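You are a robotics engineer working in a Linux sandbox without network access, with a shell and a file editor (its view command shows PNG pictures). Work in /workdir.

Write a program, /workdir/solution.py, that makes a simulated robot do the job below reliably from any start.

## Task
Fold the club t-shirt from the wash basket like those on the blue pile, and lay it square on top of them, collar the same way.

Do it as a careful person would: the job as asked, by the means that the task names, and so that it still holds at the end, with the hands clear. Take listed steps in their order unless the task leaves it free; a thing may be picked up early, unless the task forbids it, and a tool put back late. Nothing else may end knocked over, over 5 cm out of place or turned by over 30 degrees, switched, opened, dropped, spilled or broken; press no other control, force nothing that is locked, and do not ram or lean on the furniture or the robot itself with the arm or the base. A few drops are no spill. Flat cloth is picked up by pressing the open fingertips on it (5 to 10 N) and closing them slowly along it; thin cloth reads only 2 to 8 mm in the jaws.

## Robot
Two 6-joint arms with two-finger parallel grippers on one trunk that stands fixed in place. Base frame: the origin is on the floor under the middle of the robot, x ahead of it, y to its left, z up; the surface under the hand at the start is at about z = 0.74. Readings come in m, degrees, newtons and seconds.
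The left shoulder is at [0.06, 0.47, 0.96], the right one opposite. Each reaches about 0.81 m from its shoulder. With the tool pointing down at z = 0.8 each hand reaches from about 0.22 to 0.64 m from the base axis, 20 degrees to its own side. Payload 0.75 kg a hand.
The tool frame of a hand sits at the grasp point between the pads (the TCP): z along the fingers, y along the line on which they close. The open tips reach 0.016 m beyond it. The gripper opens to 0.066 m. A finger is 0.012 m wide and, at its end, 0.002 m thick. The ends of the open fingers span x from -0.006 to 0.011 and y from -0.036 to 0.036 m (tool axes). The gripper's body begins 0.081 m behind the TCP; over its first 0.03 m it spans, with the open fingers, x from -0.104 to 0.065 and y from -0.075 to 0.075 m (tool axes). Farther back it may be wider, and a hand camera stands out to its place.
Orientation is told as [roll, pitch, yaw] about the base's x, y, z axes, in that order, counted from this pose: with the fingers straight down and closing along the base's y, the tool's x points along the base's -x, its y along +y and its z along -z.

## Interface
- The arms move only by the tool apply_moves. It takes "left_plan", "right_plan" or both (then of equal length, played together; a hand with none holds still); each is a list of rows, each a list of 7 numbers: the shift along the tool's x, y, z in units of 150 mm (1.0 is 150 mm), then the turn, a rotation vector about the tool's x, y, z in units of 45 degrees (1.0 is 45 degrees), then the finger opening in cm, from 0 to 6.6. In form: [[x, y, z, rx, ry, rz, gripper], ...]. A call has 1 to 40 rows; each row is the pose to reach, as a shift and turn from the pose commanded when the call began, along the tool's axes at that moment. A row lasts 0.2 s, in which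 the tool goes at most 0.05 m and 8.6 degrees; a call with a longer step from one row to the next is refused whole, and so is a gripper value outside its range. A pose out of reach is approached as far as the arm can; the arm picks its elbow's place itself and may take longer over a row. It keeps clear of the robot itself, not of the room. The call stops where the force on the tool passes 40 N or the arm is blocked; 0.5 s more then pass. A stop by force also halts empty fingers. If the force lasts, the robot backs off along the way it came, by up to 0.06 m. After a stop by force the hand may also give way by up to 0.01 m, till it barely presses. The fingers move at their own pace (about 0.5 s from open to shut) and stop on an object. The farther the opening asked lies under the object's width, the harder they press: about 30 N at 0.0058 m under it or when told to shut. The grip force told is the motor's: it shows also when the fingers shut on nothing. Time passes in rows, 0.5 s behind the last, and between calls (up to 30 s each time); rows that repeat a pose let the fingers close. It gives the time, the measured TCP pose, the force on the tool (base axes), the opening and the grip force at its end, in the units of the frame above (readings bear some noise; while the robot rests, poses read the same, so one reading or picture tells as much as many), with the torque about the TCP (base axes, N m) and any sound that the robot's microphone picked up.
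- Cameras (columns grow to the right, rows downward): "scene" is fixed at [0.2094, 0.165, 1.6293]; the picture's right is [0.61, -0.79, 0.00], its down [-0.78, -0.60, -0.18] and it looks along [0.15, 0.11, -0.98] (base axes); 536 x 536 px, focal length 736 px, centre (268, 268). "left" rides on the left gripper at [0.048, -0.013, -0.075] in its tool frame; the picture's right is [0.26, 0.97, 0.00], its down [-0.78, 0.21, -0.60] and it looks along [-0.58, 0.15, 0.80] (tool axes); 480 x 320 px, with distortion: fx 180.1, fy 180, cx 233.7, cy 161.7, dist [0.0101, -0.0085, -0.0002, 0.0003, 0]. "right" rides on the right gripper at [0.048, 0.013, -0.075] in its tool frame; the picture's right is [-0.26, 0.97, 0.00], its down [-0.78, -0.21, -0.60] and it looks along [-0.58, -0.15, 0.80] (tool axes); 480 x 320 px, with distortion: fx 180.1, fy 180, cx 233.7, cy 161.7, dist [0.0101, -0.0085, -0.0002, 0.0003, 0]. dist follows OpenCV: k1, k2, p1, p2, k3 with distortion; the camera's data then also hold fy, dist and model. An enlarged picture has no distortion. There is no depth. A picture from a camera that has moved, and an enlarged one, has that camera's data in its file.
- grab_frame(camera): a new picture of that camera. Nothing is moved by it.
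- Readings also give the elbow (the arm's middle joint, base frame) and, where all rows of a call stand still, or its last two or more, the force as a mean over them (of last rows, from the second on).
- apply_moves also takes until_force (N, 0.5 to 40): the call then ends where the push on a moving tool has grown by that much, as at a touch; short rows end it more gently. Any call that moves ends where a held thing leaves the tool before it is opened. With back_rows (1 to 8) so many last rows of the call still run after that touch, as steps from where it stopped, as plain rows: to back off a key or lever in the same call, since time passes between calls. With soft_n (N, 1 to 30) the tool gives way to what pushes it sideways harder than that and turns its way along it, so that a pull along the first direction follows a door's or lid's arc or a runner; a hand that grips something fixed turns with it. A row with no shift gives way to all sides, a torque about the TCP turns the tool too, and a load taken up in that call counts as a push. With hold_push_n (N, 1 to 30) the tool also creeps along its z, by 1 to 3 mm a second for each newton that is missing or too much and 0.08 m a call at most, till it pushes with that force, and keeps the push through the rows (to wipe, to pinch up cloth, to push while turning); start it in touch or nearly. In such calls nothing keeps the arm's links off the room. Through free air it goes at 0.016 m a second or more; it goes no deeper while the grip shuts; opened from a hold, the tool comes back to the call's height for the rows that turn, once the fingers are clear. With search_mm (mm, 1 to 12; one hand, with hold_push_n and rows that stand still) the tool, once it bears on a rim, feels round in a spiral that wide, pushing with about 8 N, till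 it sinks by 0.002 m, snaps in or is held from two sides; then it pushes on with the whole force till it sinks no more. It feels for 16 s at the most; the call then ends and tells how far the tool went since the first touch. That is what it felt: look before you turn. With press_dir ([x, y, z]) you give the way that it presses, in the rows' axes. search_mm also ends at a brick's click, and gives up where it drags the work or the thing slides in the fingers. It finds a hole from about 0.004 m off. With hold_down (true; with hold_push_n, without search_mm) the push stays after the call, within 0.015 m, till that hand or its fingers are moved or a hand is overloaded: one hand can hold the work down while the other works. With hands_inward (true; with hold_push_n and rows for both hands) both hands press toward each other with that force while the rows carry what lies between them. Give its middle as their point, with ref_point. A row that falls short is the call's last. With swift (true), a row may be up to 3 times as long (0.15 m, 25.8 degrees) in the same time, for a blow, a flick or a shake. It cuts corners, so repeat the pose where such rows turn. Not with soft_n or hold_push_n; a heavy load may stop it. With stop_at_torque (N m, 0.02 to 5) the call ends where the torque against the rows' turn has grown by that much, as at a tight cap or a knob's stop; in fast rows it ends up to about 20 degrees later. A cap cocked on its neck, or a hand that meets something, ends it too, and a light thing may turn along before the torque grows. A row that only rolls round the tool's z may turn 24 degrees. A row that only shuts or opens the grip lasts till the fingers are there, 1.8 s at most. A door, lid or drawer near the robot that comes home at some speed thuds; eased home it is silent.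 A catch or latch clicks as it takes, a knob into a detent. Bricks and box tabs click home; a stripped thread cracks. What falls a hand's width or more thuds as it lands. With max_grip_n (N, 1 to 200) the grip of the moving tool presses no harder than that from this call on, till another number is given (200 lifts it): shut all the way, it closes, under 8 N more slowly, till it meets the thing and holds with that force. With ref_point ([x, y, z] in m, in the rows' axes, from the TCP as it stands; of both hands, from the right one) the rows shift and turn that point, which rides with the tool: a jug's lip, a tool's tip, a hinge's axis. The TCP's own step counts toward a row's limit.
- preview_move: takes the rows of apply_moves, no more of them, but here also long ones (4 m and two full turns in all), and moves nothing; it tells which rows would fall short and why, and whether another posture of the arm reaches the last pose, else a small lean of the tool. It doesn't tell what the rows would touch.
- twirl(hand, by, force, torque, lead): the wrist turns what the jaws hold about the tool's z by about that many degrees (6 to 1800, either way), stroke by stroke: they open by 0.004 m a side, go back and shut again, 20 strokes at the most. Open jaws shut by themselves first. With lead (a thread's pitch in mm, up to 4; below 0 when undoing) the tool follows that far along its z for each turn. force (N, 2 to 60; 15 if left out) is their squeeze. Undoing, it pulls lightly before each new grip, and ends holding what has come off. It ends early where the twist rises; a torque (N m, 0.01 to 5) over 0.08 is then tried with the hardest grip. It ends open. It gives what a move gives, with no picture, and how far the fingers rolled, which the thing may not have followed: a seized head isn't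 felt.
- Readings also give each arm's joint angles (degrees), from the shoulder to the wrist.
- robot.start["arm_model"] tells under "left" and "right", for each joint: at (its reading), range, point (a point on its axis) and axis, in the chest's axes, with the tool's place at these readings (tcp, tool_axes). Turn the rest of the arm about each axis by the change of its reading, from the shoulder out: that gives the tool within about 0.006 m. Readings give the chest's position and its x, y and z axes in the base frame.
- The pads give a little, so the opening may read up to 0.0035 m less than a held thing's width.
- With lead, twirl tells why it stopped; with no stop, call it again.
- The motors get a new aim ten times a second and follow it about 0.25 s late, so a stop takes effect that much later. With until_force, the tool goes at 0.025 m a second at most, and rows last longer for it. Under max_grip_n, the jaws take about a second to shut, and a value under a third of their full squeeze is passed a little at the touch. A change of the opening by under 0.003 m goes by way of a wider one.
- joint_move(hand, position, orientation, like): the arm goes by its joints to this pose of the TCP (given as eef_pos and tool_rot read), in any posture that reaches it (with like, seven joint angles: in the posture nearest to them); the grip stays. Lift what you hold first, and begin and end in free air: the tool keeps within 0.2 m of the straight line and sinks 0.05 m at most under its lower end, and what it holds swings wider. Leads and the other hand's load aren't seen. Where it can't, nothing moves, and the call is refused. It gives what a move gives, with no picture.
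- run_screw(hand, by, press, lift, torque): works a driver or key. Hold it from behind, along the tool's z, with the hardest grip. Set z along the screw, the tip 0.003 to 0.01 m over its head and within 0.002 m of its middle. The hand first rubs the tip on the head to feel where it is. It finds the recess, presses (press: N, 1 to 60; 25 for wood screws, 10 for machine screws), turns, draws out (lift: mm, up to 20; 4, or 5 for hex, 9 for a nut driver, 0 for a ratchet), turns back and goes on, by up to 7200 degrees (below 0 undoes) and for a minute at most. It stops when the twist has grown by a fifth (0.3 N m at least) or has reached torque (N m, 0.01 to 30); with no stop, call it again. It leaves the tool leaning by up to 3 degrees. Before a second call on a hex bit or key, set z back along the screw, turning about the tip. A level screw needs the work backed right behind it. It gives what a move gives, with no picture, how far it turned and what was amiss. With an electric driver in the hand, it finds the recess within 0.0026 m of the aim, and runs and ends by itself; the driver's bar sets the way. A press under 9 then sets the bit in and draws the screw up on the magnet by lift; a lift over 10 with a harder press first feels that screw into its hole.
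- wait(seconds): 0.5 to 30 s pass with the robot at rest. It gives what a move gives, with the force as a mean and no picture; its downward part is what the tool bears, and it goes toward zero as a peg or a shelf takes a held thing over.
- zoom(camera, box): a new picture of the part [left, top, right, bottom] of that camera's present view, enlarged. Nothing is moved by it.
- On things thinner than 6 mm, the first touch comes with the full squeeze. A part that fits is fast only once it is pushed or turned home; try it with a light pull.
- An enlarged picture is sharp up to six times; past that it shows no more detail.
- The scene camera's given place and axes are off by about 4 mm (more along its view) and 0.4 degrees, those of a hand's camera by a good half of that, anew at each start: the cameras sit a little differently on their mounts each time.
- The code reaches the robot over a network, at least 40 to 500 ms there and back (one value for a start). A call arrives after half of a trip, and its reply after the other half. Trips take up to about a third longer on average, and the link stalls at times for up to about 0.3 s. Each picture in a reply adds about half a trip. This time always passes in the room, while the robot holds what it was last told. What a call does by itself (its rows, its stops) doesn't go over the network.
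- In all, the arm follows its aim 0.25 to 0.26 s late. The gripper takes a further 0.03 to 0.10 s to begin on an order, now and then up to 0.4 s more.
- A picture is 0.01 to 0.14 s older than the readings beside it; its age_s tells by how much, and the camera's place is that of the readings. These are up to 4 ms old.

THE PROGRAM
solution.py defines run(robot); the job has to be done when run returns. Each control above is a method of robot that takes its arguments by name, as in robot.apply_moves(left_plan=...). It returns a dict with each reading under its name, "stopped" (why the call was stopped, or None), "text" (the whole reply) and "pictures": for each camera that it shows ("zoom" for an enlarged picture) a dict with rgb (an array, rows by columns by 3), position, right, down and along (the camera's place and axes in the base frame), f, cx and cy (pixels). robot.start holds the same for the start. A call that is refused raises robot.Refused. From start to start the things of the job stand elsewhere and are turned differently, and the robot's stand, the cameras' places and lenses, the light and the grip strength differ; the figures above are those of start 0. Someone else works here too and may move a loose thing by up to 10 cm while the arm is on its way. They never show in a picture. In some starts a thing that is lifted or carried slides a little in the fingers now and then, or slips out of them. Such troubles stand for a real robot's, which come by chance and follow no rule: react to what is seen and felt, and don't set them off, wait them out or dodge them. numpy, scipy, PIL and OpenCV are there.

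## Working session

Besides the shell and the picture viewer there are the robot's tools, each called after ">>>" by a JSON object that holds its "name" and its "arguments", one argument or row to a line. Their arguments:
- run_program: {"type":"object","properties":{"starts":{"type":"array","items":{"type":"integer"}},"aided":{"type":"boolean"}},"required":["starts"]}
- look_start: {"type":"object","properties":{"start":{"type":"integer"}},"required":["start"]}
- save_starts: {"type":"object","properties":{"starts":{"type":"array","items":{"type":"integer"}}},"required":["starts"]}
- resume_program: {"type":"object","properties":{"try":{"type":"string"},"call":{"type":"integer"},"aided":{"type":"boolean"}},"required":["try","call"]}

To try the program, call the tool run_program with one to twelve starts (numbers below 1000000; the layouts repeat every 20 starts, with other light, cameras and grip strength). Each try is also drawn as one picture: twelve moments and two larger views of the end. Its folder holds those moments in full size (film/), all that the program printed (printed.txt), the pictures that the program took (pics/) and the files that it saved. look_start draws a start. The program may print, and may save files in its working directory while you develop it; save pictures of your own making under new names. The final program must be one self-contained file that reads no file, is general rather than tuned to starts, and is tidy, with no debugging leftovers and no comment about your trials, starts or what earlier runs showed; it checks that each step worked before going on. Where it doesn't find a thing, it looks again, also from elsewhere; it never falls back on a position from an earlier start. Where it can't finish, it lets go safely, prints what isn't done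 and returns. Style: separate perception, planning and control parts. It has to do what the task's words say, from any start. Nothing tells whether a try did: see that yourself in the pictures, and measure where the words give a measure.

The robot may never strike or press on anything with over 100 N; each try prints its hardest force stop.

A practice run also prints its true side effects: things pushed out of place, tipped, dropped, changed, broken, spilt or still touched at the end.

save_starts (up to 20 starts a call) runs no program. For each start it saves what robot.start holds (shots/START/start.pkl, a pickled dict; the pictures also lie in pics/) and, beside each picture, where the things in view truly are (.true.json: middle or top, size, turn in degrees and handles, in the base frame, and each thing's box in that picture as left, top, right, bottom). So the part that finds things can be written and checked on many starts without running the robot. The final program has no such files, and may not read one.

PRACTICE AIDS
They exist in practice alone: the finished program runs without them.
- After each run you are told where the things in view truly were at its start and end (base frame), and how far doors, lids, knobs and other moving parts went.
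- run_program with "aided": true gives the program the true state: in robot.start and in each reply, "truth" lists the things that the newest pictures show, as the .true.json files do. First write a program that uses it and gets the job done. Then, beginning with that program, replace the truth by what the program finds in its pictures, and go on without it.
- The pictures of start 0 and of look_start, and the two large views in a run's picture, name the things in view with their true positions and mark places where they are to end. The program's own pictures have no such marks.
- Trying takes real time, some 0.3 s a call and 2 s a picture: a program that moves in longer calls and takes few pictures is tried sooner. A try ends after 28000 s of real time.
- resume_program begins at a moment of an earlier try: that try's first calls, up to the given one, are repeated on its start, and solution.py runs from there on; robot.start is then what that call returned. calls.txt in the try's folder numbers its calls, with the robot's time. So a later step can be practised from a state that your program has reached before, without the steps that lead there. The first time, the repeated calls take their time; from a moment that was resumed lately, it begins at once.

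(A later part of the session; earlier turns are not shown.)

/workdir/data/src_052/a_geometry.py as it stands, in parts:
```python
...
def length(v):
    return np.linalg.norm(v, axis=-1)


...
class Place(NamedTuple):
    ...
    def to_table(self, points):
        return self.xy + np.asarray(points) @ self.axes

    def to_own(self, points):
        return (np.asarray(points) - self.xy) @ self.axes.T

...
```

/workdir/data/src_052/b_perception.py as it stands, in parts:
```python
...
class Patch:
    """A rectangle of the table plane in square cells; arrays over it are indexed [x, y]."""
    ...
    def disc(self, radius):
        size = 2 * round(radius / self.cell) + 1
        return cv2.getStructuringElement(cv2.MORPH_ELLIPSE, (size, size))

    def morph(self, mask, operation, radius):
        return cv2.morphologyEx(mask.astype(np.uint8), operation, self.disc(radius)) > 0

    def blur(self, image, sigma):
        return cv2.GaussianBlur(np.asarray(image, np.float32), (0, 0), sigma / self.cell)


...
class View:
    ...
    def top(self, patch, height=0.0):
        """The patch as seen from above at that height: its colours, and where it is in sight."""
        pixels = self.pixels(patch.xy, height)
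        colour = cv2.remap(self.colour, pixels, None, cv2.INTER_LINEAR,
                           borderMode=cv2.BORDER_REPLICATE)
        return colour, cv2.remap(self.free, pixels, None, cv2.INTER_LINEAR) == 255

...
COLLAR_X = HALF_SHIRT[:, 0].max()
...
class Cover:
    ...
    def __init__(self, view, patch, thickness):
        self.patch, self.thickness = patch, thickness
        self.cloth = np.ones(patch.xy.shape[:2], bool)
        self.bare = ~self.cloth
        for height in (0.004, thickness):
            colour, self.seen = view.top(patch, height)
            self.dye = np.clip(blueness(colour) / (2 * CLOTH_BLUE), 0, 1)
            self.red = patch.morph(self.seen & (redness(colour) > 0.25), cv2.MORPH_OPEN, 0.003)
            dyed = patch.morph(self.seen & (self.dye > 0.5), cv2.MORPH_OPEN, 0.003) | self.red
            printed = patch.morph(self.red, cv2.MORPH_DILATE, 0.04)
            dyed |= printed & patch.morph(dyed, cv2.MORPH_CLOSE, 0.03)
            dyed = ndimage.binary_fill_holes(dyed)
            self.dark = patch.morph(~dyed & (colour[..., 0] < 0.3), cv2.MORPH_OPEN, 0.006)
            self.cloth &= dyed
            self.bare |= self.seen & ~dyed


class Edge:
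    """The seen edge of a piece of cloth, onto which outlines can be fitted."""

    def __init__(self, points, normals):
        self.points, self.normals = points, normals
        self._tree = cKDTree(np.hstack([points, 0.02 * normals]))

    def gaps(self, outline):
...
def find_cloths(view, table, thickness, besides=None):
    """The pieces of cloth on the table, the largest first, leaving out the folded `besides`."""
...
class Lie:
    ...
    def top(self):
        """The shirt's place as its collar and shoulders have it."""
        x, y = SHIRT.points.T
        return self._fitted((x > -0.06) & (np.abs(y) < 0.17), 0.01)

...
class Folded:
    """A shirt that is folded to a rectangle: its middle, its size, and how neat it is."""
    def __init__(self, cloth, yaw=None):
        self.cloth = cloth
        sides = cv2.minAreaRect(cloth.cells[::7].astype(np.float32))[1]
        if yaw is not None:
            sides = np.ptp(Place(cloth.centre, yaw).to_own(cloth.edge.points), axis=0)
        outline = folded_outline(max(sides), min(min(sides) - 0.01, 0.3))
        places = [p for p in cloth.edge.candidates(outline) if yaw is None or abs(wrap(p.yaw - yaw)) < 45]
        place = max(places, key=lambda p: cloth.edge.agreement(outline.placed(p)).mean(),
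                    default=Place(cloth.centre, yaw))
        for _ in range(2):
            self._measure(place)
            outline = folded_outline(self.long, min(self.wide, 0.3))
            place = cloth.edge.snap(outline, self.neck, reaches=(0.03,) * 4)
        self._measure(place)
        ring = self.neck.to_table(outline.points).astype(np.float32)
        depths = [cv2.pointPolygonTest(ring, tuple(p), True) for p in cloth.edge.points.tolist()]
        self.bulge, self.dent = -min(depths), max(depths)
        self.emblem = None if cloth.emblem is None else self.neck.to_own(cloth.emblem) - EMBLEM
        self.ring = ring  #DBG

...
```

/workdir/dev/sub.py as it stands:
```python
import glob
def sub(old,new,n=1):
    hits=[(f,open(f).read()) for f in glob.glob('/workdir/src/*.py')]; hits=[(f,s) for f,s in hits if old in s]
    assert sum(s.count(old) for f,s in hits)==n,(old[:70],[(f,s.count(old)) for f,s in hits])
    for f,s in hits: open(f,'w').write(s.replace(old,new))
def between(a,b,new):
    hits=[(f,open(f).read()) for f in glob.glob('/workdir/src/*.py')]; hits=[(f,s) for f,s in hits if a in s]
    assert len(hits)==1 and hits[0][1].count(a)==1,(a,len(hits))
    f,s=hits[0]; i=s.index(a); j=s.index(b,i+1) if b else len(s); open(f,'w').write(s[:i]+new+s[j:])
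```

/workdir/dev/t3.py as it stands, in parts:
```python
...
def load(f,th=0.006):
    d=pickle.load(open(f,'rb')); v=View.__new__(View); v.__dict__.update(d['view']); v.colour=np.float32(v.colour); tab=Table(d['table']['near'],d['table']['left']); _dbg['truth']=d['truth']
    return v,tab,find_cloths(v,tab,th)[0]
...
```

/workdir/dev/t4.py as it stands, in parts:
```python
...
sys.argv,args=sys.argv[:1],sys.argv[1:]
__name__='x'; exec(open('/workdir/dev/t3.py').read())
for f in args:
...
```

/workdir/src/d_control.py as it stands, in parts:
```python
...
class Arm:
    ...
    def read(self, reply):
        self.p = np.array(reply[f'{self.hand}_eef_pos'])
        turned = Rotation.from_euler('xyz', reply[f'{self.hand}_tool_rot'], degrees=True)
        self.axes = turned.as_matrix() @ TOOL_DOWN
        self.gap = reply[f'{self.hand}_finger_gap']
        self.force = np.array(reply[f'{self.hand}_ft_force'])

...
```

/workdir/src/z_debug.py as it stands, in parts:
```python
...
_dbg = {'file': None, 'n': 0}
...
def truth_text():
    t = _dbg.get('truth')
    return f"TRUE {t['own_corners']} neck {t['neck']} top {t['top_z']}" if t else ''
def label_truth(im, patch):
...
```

View /tmp/m.png

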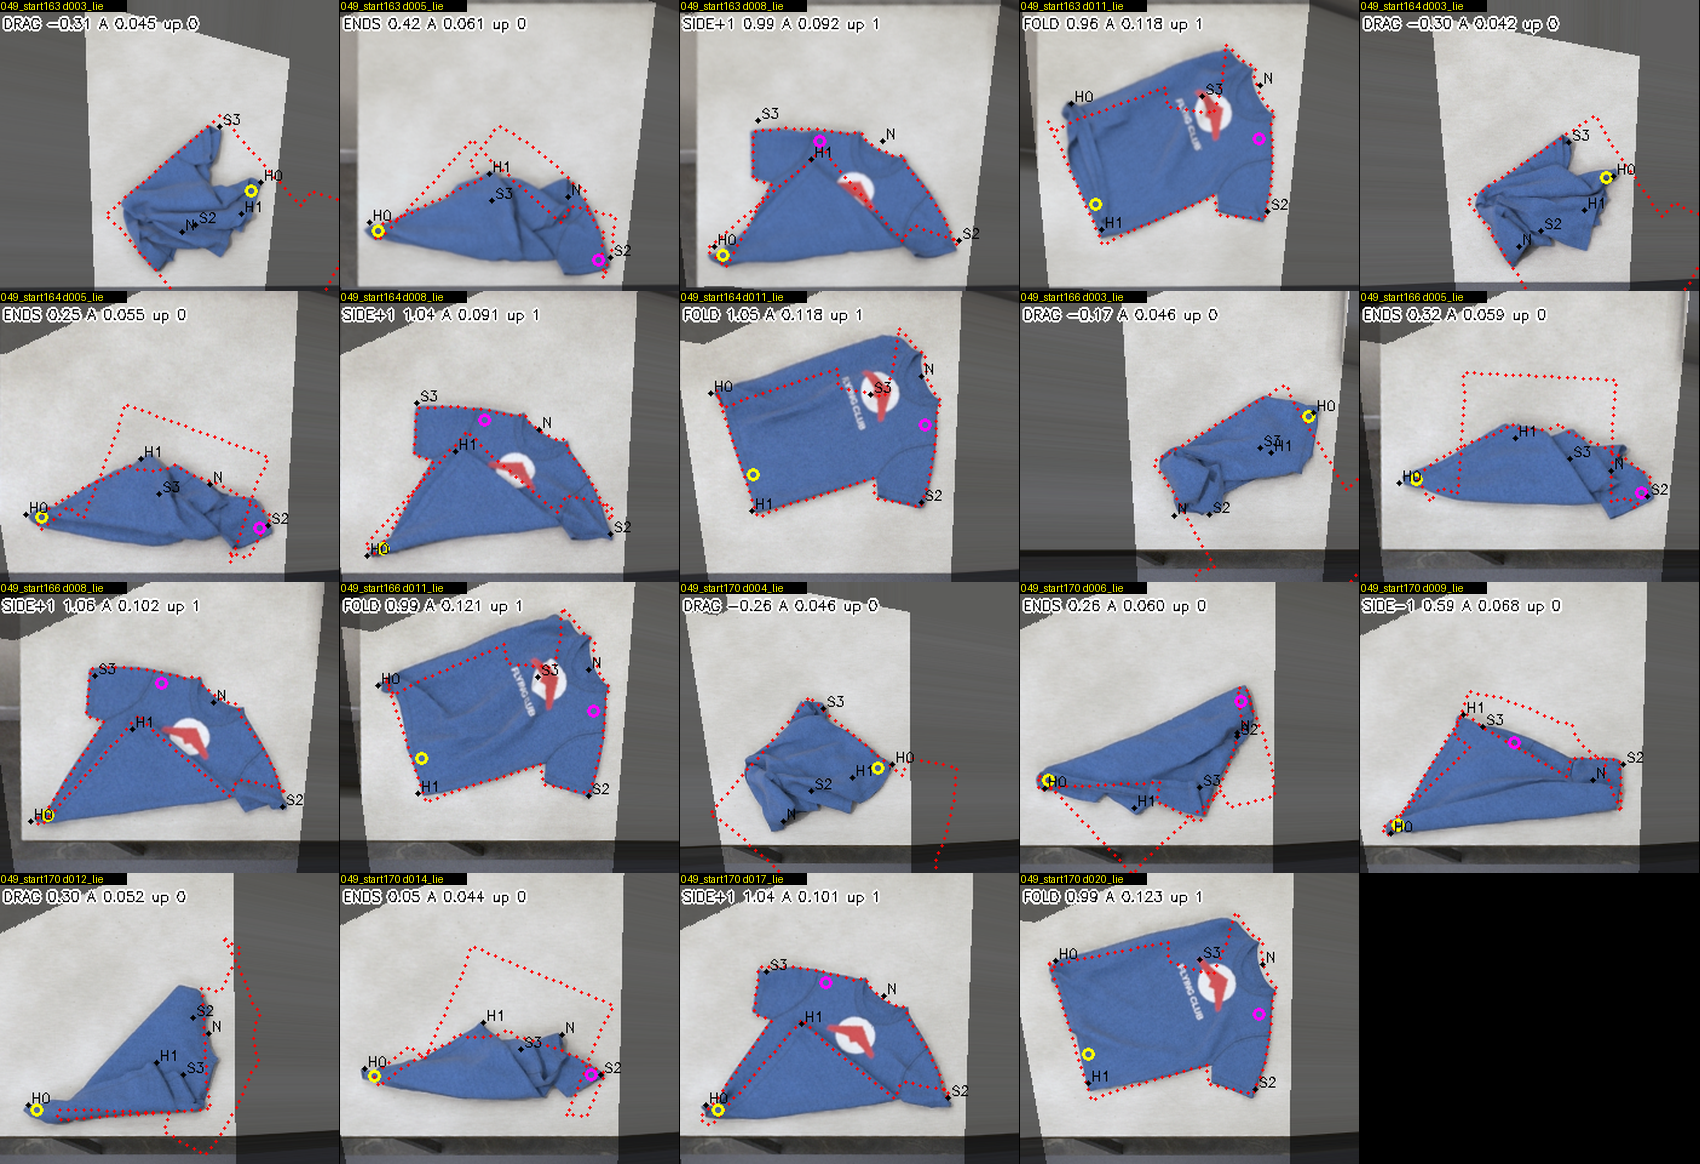

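```bash
cd /workdir && cat > dev/t5.py <<'EOF'
"""t5.py out thickness files: folded things drawn in own axes with a cm grid"""
import sys
sys.argv,args=sys.argv[:1],sys.argv[1:]
__name__='x'; exec(open('/workdir/dev/t3.py').read())
ims=[]
for f in args[2:]:
    kind=f.split('_')[-1][:-4]; th=dict(strip=.012,packet=.02,top=.056,pile=.036)[kind]
    v,tab,c=load(f,th)
    if kind!='top' and _dbg['truth']: c=min(find_cloths(v,tab,th),key=lambda c:length(c.centre-_dbg['truth']['centre'][:2]))
    s=Folded(c,-107 if kind=='strip' else 0 if kind=='top' else None)
    P=Patch((-0.45 if kind=='strip' else -0.27,-0.13),(0.07,0.13),0.0012); own=P.xy; P.xy=s.neck.to_table(own)
    col,seen=v.top(P,th); im=np.ascontiguousarray((235*np.clip(col,0,1.08)**0.8).astype(np.uint8)[::-1,::-1])
    px=lambda o:(int(round(im.shape[1]-1-(o[1]-P.low[1])/P.cell)),int(round(im.shape[0]-1-(o[0]-P.low[0])/P.cell)))
    for p in s.ring: cv2.circle(im,px(s.neck.to_own(p)),0,(255,0,0),-1)
    t=_dbg['truth']
    if t:
        for n,p in zip(('H0','H1','S2','S3','N'),t['own_corners']+[t['neck']]):
            q=px(s.neck.to_own(p[:2])); cv2.circle(im,q,2,(0,0,0),-1); cv2.putText(im,n,(q[0]+3,q[1]-2),0,.36,(0,0,0),1)
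    em='none' if s.emblem is None else f'{s.emblem[0]*1000:.0f},{s.emblem[1]*1000:.0f}'
    for k,tx in enumerate((f.replace('runs/','').replace('_start',' ')[:12]+(f" z{t['top_z']}" if t else ''),f'L{s.long*1000:.0f} W{s.wide*1000:.0f} b{s.bulge*1000:.0f} d{s.dent*1000:.0f} em{em}',getattr(s,'note',''))): cv2.putText(im,tx,(2,12+13*k),0,.42,(0,0,0),1)
    ims.append(im)
n=int(args[1]); H=max(i.shape[0] for i in ims); ims=[np.pad(i,((0,H-i.shape[0]),(0,0),(0,0))) for i in ims]
while len(ims)%n: ims.append(ims[0]*0)
cv2.imwrite(args[0],np.vstack([np.hstack(ims[i:i+n]) for i in range(0,len(ims),n)])[...,::-1])
EOF
python3 -W ignore dev/t5.py /tmp/m.png 6 runs/04[789]*/d*_strip.pkl; grep -A22 "^LIE FOLD" runs/049_start164/log.txt | sed 's/ q\[.*//' | cut -c1-200
```

```text
LIE FOLD sc 1.05=0.93-0.00 sp 0.00 yaw -72 up 1 A 0.118|co 0.8 sh 1.0/0.5 sl 0.9/0.0|fl 1.0/0.0 he 1.0/0.9 TRUE [[0.557, 0.115, 0.742], [0.314, 0.029, 0.753], [0.332, -0.321, 0.75], [0.554, -0.217, 0.
  117.3 r [ 0.493 -0.327  0.867] e[3 1 1] F[ 1 -1  0] tilt 0 gap 40.0
  117.3 l [0.39  0.028 0.867] e[-6  2 -6] F[-2  2  0] tilt 0 gap 39.7
  118.4 r [ 0.493 -0.327  0.797] e[2 0 0] F[0 0 1] tilt 0 gap 40.0
  118.4 l [0.39  0.028 0.797] e[-4  0 -2] F[ 0 -1  0] tilt 0 gap 39.7
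shift right [-0.002 -0.   ] 0.018
shift left [-0.    -0.004] 0.004
  119.8 r [ 0.489 -0.327  0.772] e[ 2 -1 -1] F[ 0 -1  0] tilt 0 gap 40.0
  119.8 l [0.394 0.024 0.774] e[-8  3 -6] F[-1  2  0] tilt 0 gap 39.7
  121.1 r [ 0.488 -0.326  0.754] e[3 0 2] F[0 0 6] tilt 0 gap 40.0
  121.1 l [0.398 0.021 0.753] e[-5 -1  7] F[-3  4 12] tilt 0 gap 39.6
  121.9 l [0.398 0.021 0.756] e[-5 -1  4] F[-3  3 10] tilt 0 gap 39.5
  127.5 r [ 0.488 -0.326  0.754] e[3 0 2] F[ 0 -1  7] tilt 0 gap 3.2
  127.5 l [0.398 0.021 0.756] e[-1 -1  4] F[ 0  1 10] tilt 0 gap 4.1
  130.8 l [0.361 0.067 1.11 ] e[-2 -2 -9] F[-3  3 -1] tilt 15 gap 3.9
  130.8 r [ 0.253 -0.287  1.13 ] e[ 3  0 -9] F[ 0  0 -2] tilt 15 gap 3.1
  136.9 l [0.385 0.06  0.772] e[ 2  4 -6] F[ 3 -2  3] tilt 18 gap 3.6
  136.9 r [ 0.277 -0.295  0.775] e[4 1 3] F[ 1 -1  1] tilt 10 gap 3.1
  138.7 l [0.388 0.07  0.892] e[ -8   3 -19] F[ 0  0 -2] tilt 18 gap 39.6
  138.7 r [ 0.274 -0.304  0.895] e[-4 -2 -8] F[ 0  0 -2] tilt 10 gap 40.1
STEP halve at 138.7
  141.4 l [0.25 0.6  1.07] e[ 4  0 -2] F[2 1 0] tilt 0 gap 35.6
  141.4 r [ 0.109 -0.275  1.459] e[ 3  3 -2] F[-1  0 -3] tilt 61 gap 66.0
```

View /tmp/m.png

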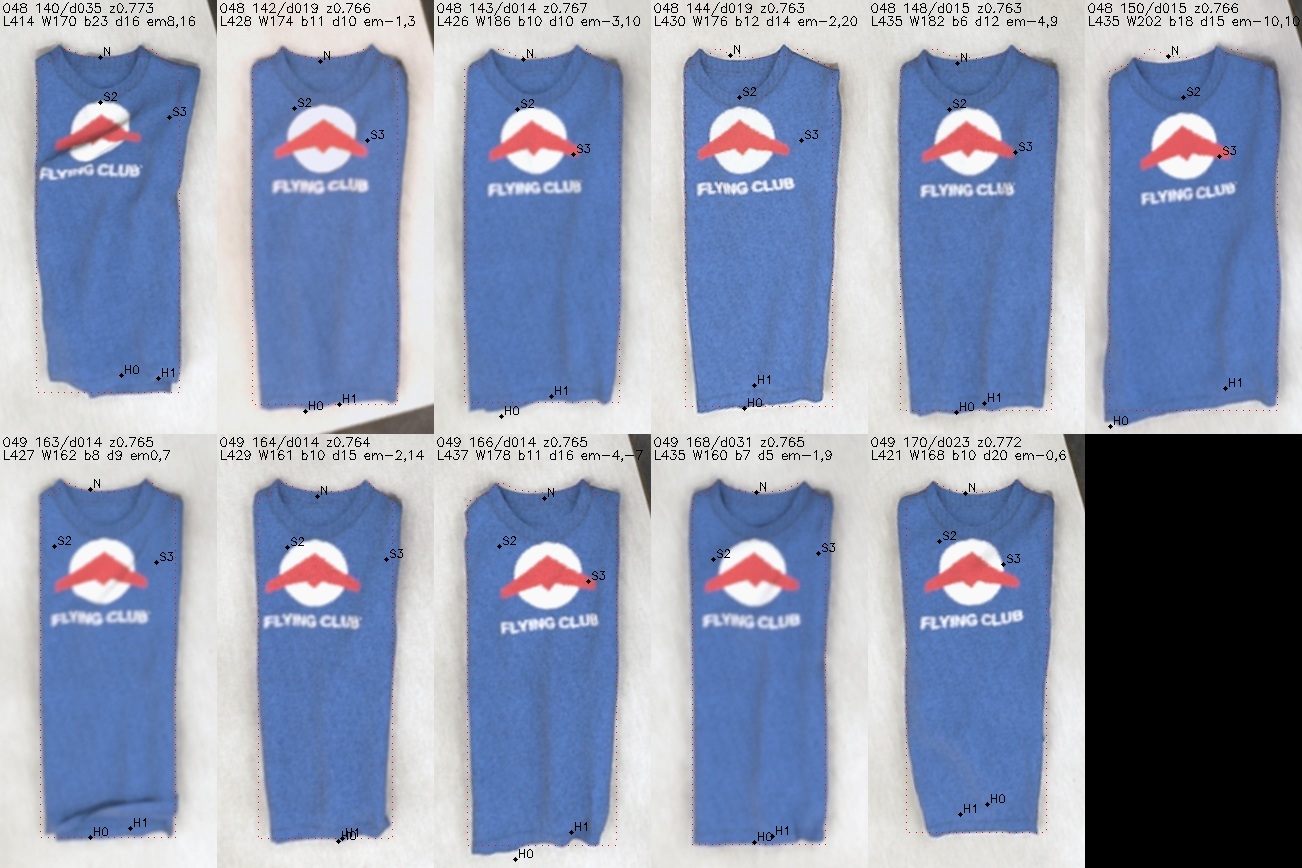

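```bash
cd /workdir && grep -h SETBACK runs/04[5-9]*/log.txt runs/05*/log.txt | cut -c1-110 | sort | uniq -c | sort -rn; for r in runs/04[789]*; do echo $r $(grep -h "^Table" $r/log.txt | head -1| cut -c1-80) $(grep -h "FOLDED |pile" $r/log.txt | cut -d'|' -f2 | tr '\n' ' '); grep -h "^basket" $r/log.txt | head -3 | sed 's/Place(xy=array//' | tr '\n' ' '; echo; done; cat dev/sum.py; python3 - <<'EOF'
import json,glob
names={}
for f in glob.glob('/workdir/runs/*/pics/*.true.json')[:3000]+glob.glob('/workdir/shots/*/pics/*.true.json'):
    try:
        d=json.load(open(f))
        for t in (d if isinstance(d,list) else d.get('things',[])): names[t['name']]=t
    except Exception as e: pass
for k,v in names.items(): print(k,str(v)[:200])
EOF
```

```text
     17 SETBACK the pile is not in sight
     12 SETBACK stopped in row 2 (right hand): the force on the tool passed its limit at 40 N (the readings are from a
      5 SETBACK stopped in row 4 (right hand): the force on the tool passed its limit at 40 N (the readings are from a
      4 SETBACK [ 0.64 -0.09  0.76] is out of reach
      3 SETBACK [ 0.65 -0.09  0.76] is out of reach
      2 SETBACK stopped in row 4 (right hand): the force on the tool passed its limit at 49 N (the readings are from a
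      2 SETBACK stopped in row 3 (right hand): the force on the tool passed its limit at 54 N (the readings are from a
      2 SETBACK a pose was out of reach
      1 SETBACK the fingers met nothing
      1 SETBACK stopped in row 8 (right hand): the arm was blocked; the commanded pose is now the measured one
      1 SETBACK stopped in row 4 (right hand): the force on the tool passed its limit at 44 N (the readings are from a
      1 SETBACK stopped in row 4 (right hand): the force on the tool passed its limit at 42 N (the readings are from a
      1 SETBACK stopped in row 4 (right hand): the force on the tool passed its limit at 41 N (the readings are from a
      1 SETBACK stopped in row 31 (right hand): the force on the tool passed its limit at 40 N (the readings are from 
      1 SETBACK stopped in row 3 (right hand): the force on the tool passed its limit at 55 N (the readings are from a
      1 SETBACK stopped in row 3 (right hand): the force on the tool passed its limit at 51 N (the readings are from a
      1 SETBACK stopped in row 3 (right hand): the force on the tool passed its limit at 50 N (the readings are from a
      1 SETBACK stopped in row 3 (right hand): the force on the tool passed its limit at 49 N (the readings are from a
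      1 SETBACK stopped in row 3 (right hand): the force on the tool passed its limit at 47 N (the readings are from a
      1 SETBACK stopped in row 3 (right hand): the force on the tool passed its limit at 45 N (the readings are from a
      1 SETBACK stopped in row 3 (right hand): the force on the tool passed its limit at 41 N (the readings are from a
      1 SETBACK stopped in row 3 (right hand): the force on the tool passed its limit at 40 N (the readings are from a
      1 SETBACK stopped in row 2 (right hand): the force on the tool passed its limit at 49 N (the readings are from a
      1 SETBACK stopped in row 2 (right hand): the force on the tool passed its limit at 48 N (the readings are from a
      1 SETBACK stopped in row 17 (right hand): the arm was blocked; the commanded pose is now the measured one
      1 SETBACK a pinch came up empty
      1 SETBACK [ 0.66 -0.09  0.76] is out of reach
      1 SETBACK [ 0.64 -0.08  0.76] is out of reach
runs/047_start120 Table(near=0.23095135706125217, left=0.38698796365007704, far=None, right=-0.789
basket 0.82 ([0.417, 0.218]), yaw=-8) basket 0.5 ([0.416, 0.22 ]), yaw=-10) basket 0.56 ([0.43 , 0.025]), yaw=0) 
runs/047_start121 Table(near=0.18297060734286186, left=0.34489554204747686, far=None, right=-0.857
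basket 0.81 ([0.435, 0.153]), yaw=-26) basket 0.62 ([0.437, 0.155]), yaw=-26) basket 0.68 ([0.427, 0.001]), yaw=-4) 
runs/047_start123 Table(near=0.18570363114790728, left=0.14867915107851798, far=0.7743977504343464
basket 0.87 ([ 0.426, -0.092]), yaw=-28) basket 0.61 ([ 0.425, -0.09 ]), yaw=-28) basket 0.74 ([ 0.643, -0.616]), yaw=0) 
runs/047_start125 Table(near=0.18774098618991197, left=0.24696573952002393, far=0.7978841708936755
basket 0.84 ([0.407, 0.02 ]), yaw=-10) basket 0.84 ([0.407, 0.02 ]), yaw=-10) basket 0.84 ([0.407, 0.02 ]), yaw=-10) 
runs/047_start132 Table(near=0.24049421150186018, left=0.09838410346511266, far=0.8439210787650002
basket 0.71 ([ 0.433, -0.127]), yaw=14) basket 0.49 ([ 0.435, -0.128]), yaw=16) basket 0.81 ([ 0.705, -0.57 ]), yaw=-2) 
runs/047_start139 Table(near=0.23248194666793368, left=0.28996842132599043, far=0.826969941445788,
basket 0.87 ([0.462, 0.071]), yaw=-34) basket 0.66 ([0.464, 0.07 ]), yaw=-34) basket 0.56 ([0.434, 0.002]), yaw=-4) 
runs/048_start140 Table(near=0.23601804578157487, left=0.3899951483193597, far=None, right=-0.7933 pile [ 0.431 -0.578] 0.4
basket 0.88 ([0.422, 0.218]), yaw=-8) basket 0.58 ([0.424, 0.217]), yaw=-8) basket 0.69 ([0.436, 0.013]), yaw=2) 
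runs/048_start142 Table(near=0.22382095020310294, left=0.09441895024906691, far=0.8303282804762215 pile [ 0.424 -0.891] 0.9 pile [ 0.428 -0.886] 1.0
basket 0.82 ([ 0.45 , -0.097]), yaw=16) basket 0.51 ([ 0.449, -0.098]), yaw=16) basket 0.72 ([ 0.68 , -0.598]), yaw=8) 
runs/048_start143 Table(near=0.18356033397379715, left=0.14218966388429147, far=0.776043506519505, pile [ 0.379 -0.823] 1.5 pile [ 0.378 -0.828] 1.4
basket 0.9 ([ 0.428, -0.1  ]), yaw=-28) basket 0.61 ([ 0.43 , -0.098]), yaw=-28) basket 0.83 ([ 0.639, -0.613]), yaw=0) 
runs/048_start144 Table(near=0.18372389224524183, left=0.19795772215433094, far=0.7824017067129742 pile [ 0.38 -0.772] 1.0 pile [ 0.37 -0.777] 4.9
basket 0.79 ([ 0.408, -0.01 ]), yaw=-22) basket 0.51 ([ 0.41 , -0.011]), yaw=-22) basket 0.74 ([ 0.645, -0.565]), yaw=-8) 
runs/048_start148 Table(near=0.17918815668582494, left=0.3402496544844992, far=None, right=-0.8564 pile [ 0.377 -0.638] 1.0 pile [ 0.377 -0.638] 1.0
basket 0.84 ([0.435, 0.119]), yaw=20) basket 0.52 ([0.437, 0.118]), yaw=20) basket 0.63 ([0.42 , 0.021]), yaw=8) 
runs/048_start150 Table(near=0.22465208798655115, left=0.2980488871573339, far=0.8204702461522999, pile [ 0.422 -0.677] 1.0 pile [ 0.414 -0.674] -0.5
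basket 0.77 ([0.449, 0.11 ]), yaw=-10) basket 0.57 ([0.448, 0.109]), yaw=-10) basket 0.67 ([0.426, 0.018]), yaw=4) 
runs/049_start162 Table(near=0.23998734162257115, left=0.091475295412606) pile [ 0.439 -0.889] 0.5
basket 0.83 ([ 0.468, -0.1  ]), yaw=14) basket 0.56 ([ 0.47 , -0.101]), yaw=16) basket 0.7 ([ 0.708, -0.6  ]), yaw=10) 
runs/049_start163 Table(near=0.18264311161411534, left=0.14600895347230022) pile [ 0.381 -0.842] 1.7 pile [ 0.38 -0.841] 1.4 pile [ 0.379 -0.84 ] 1.4 pile [ 0.38 -0.839] 1.2 pile [ 0.378 -0.839] 1.1 pile [ 0.38 -0.84] 1.8 pile [ 0.38 -0.84] 1.2 pile [ 0.381 -0.844] 1.7 pile [ 0.38 -0.839] 1.2 pile [ 0.38 -0.84] 1.3
basket 0.81 ([ 0.429, -0.097]), yaw=-28) basket 0.68 ([ 0.428, -0.095]), yaw=-28) basket 0.71 ([ 0.642, -0.619]), yaw=0) 
runs/049_start164 Table(near=0.18721990613103698, left=0.18427471867155235) pile [ 0.385 -0.769] 1.2 pile [ 0.386 -0.778] 1.4 pile [ 0.386 -0.783] 1.1 pile [ 0.386 -0.785] 1.1 pile [ 0.385 -0.78 ] 1.2 pile [ 0.387 -0.79 ] 1.3 pile [ 0.387 -0.789] 1.2 pile [ 0.387 -0.785] 1.0 pile [ 0.388 -0.794] 1.3 pile [ 0.385 -0.782] 1.4
basket 0.59 ([ 0.421, -0.022]), yaw=-22) basket 0.5 ([ 0.42 , -0.023]), yaw=-22) basket 0.79 ([ 0.66 , -0.609]), yaw=-6) 
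runs/049_start166 Table(near=0.23607714074485436, left=0.13804998690856615) pile [ 0.435 -0.828] 0.7 pile [ 0.436 -0.846] 0.8 pile [ 0.436 -0.831] 0.8
basket 0.8 ([ 0.426, -0.083]), yaw=20) basket 0.58 ([ 0.428, -0.084]), yaw=20) basket 0.81 ([ 0.708, -0.598]), yaw=-2) 
runs/049_start168 Table(near=0.19020092092510624, left=0.3501160704516199) pile [ 0.386 -0.635] 0.7 pile [ 0.387 -0.634] 0.9 pile [ 0.387 -0.634] 0.9 pile [ 0.386 -0.636] 0.8 pile [ 0.386 -0.633] 0.8 pile [ 0.387 -0.633] 1.0 pile [ 0.386 -0.633] 0.7
basket 0.66 ([0.445, 0.128]), yaw=20) basket 0.49 ([0.444, 0.13 ]), yaw=18) basket 0.48 ([0.428, 0.018]), yaw=6) 
runs/049_start170 Table(near=0.2261399178603987, left=0.2971400683938389) pile [ 0.424 -0.678] 0.7 pile [ 0.424 -0.684] 0.7 pile [ 0.424 -0.684] 0.8 pile [ 0.424 -0.684] 0.5 pile [ 0.424 -0.684] 0.7 pile [ 0.424 -0.684] 0.6 pile [ 0.424 -0.684] 0.7 pile [ 0.424 -0.684] 0.5 pile [ 0.424 -0.684] 0.8 pile [ 0.424 -0.684] 1.0
basket 0.66 ([0.45 , 0.111]), yaw=-10) basket 0.51 ([0.452, 0.107]), yaw=-10) basket 0.65 ([0.429, 0.019]), yaw=4) 
import sys,re,glob
for d in sorted(glob.glob(f'/workdir/runs/{sys.argv[1]}_*')):
    out=[]; gaps={}
    def flush():
        if gaps and out: out[-1]+='('+' '.join(f'{h}{g}' for h,g in gaps.items())+')'
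        gaps.clear()
    for l in open(d+'/log.txt'):
        w=l.split()
        if l.startswith('LIE'): flush(); out.append(f"{w[1]} {w[3].split('=')[0]} A{re.search(r' A 0([.0-9]+)',l)[1]}")
        elif l.startswith('STEP'):
            flush()
            if w[1] not in ('spread','survey','park_basket','return_basket'): out.append(f'{w[1]}@{float(w[3]):.0f}')
            step=w[1]
        elif l.startswith('SETBACK'): flush(); out.append('!!'+l[8:60].strip())
        elif l.startswith('END'): flush(); out.append(l.strip())
        elif l.startswith('NOTE'): flush(); out.append(l[5:].strip())
        elif l.startswith('FOLDED') and 'pile' not in l: flush(); out.append(re.sub(r'\s+',' ',l.split('TRUE')[0].split('|',2)[2].replace('|',' ').replace('0.','.')).strip())
        m=re.match(r'\s+[\d.]+ ([lr]) .* gap ([\d.]+)',l)
        if m and float(m[2])<15 and out and 'basket' not in step: gaps.setdefault(m[1],m[2])
    flush(); print('==',d.split('start')[1],' | '.join(out))
blue club t-shirt {'name': 'blue club t-shirt', 'centre': [0.445, 0.147, 0.776], 'corners': [[0.372, 0.074, 0.761], [0.526, 0.084, 0.785], [0.463, 0.248, 0.757], [0.353, 0.217, 0.747]], 'top_z': 0.845, 'own_corners': [
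wash basket {'name': 'wash basket', 'centre': [0.437, 0.152, 0.77], 'size': [0.25, 0.23, 0.06], 'yaw': -115.0, 'tilt': 0, 'foot_top_z': [0.74, 0.8], 'box': [-20, -10, 186, 126]}
```

```bash
cd /workdir && cat > dev/e2.py <<'EOF'
from sub import *
sub("""            self.cloth &= dyed
            self.bare |= self.seen & ~dyed
""","""            self.cloth &= dyed
            self.bare |= self.seen & ~dyed
        self.shade = colour[..., 2]

    def furrows(self):
        \"\"\"Where plain cloth shows the narrow shadow of a wrinkle.\"\"\"
        plain = self.patch.morph(self.cloth & (self.dye > 0.95), cv2.MORPH_ERODE, 0.006)
        light = self.patch.blur(self.shade, 0.002)
        around = cv2.morphologyEx(light * plain, cv2.MORPH_CLOSE, self.patch.disc(0.012))
        return plain & (light < 0.86 * around)
""")
sub("""        self.bulge, self.dent = -min(depths), max(depths)
""","""        body = np.array(depths)[self.neck.to_own(cloth.edge.points)[:, 0] < -0.025]
        self.bulge, self.dent = -body.min(initial=0), body.max(initial=0)
        x, y = self.neck.to_own(cloth.cover.patch.xy[cloth.cover.furrows()]).T
        inside = (np.abs(y) < self.wide / 2 - 0.018) & (x > COLLAR_X - self.long + 0.018) & (x < -0.02)
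        self.wrinkled = np.sum(inside & (np.hypot(x, y) > 0.05)) * cloth.cover.patch.cell ** 2
        self.note = f'wr {self.wrinkled * 1e4:.1f}'  #DBG
""")
EOF
cd dev && PYTHONPATH=. python3 e2.py && cd .. && python3 -W ignore dev/t5.py /tmp/m.png 8 runs/04[789]*/d*_top.pkl runs/053*/d*_top.pkl runs/053*/d*_packet.pkl $(ls runs/04[89]*/d*_packet.pkl | head -15) && python3 -W ignore dev/t5.py /tmp/m2.png 6 runs/04[789]*/d*_strip.pkl
```

```text
(no output)
```

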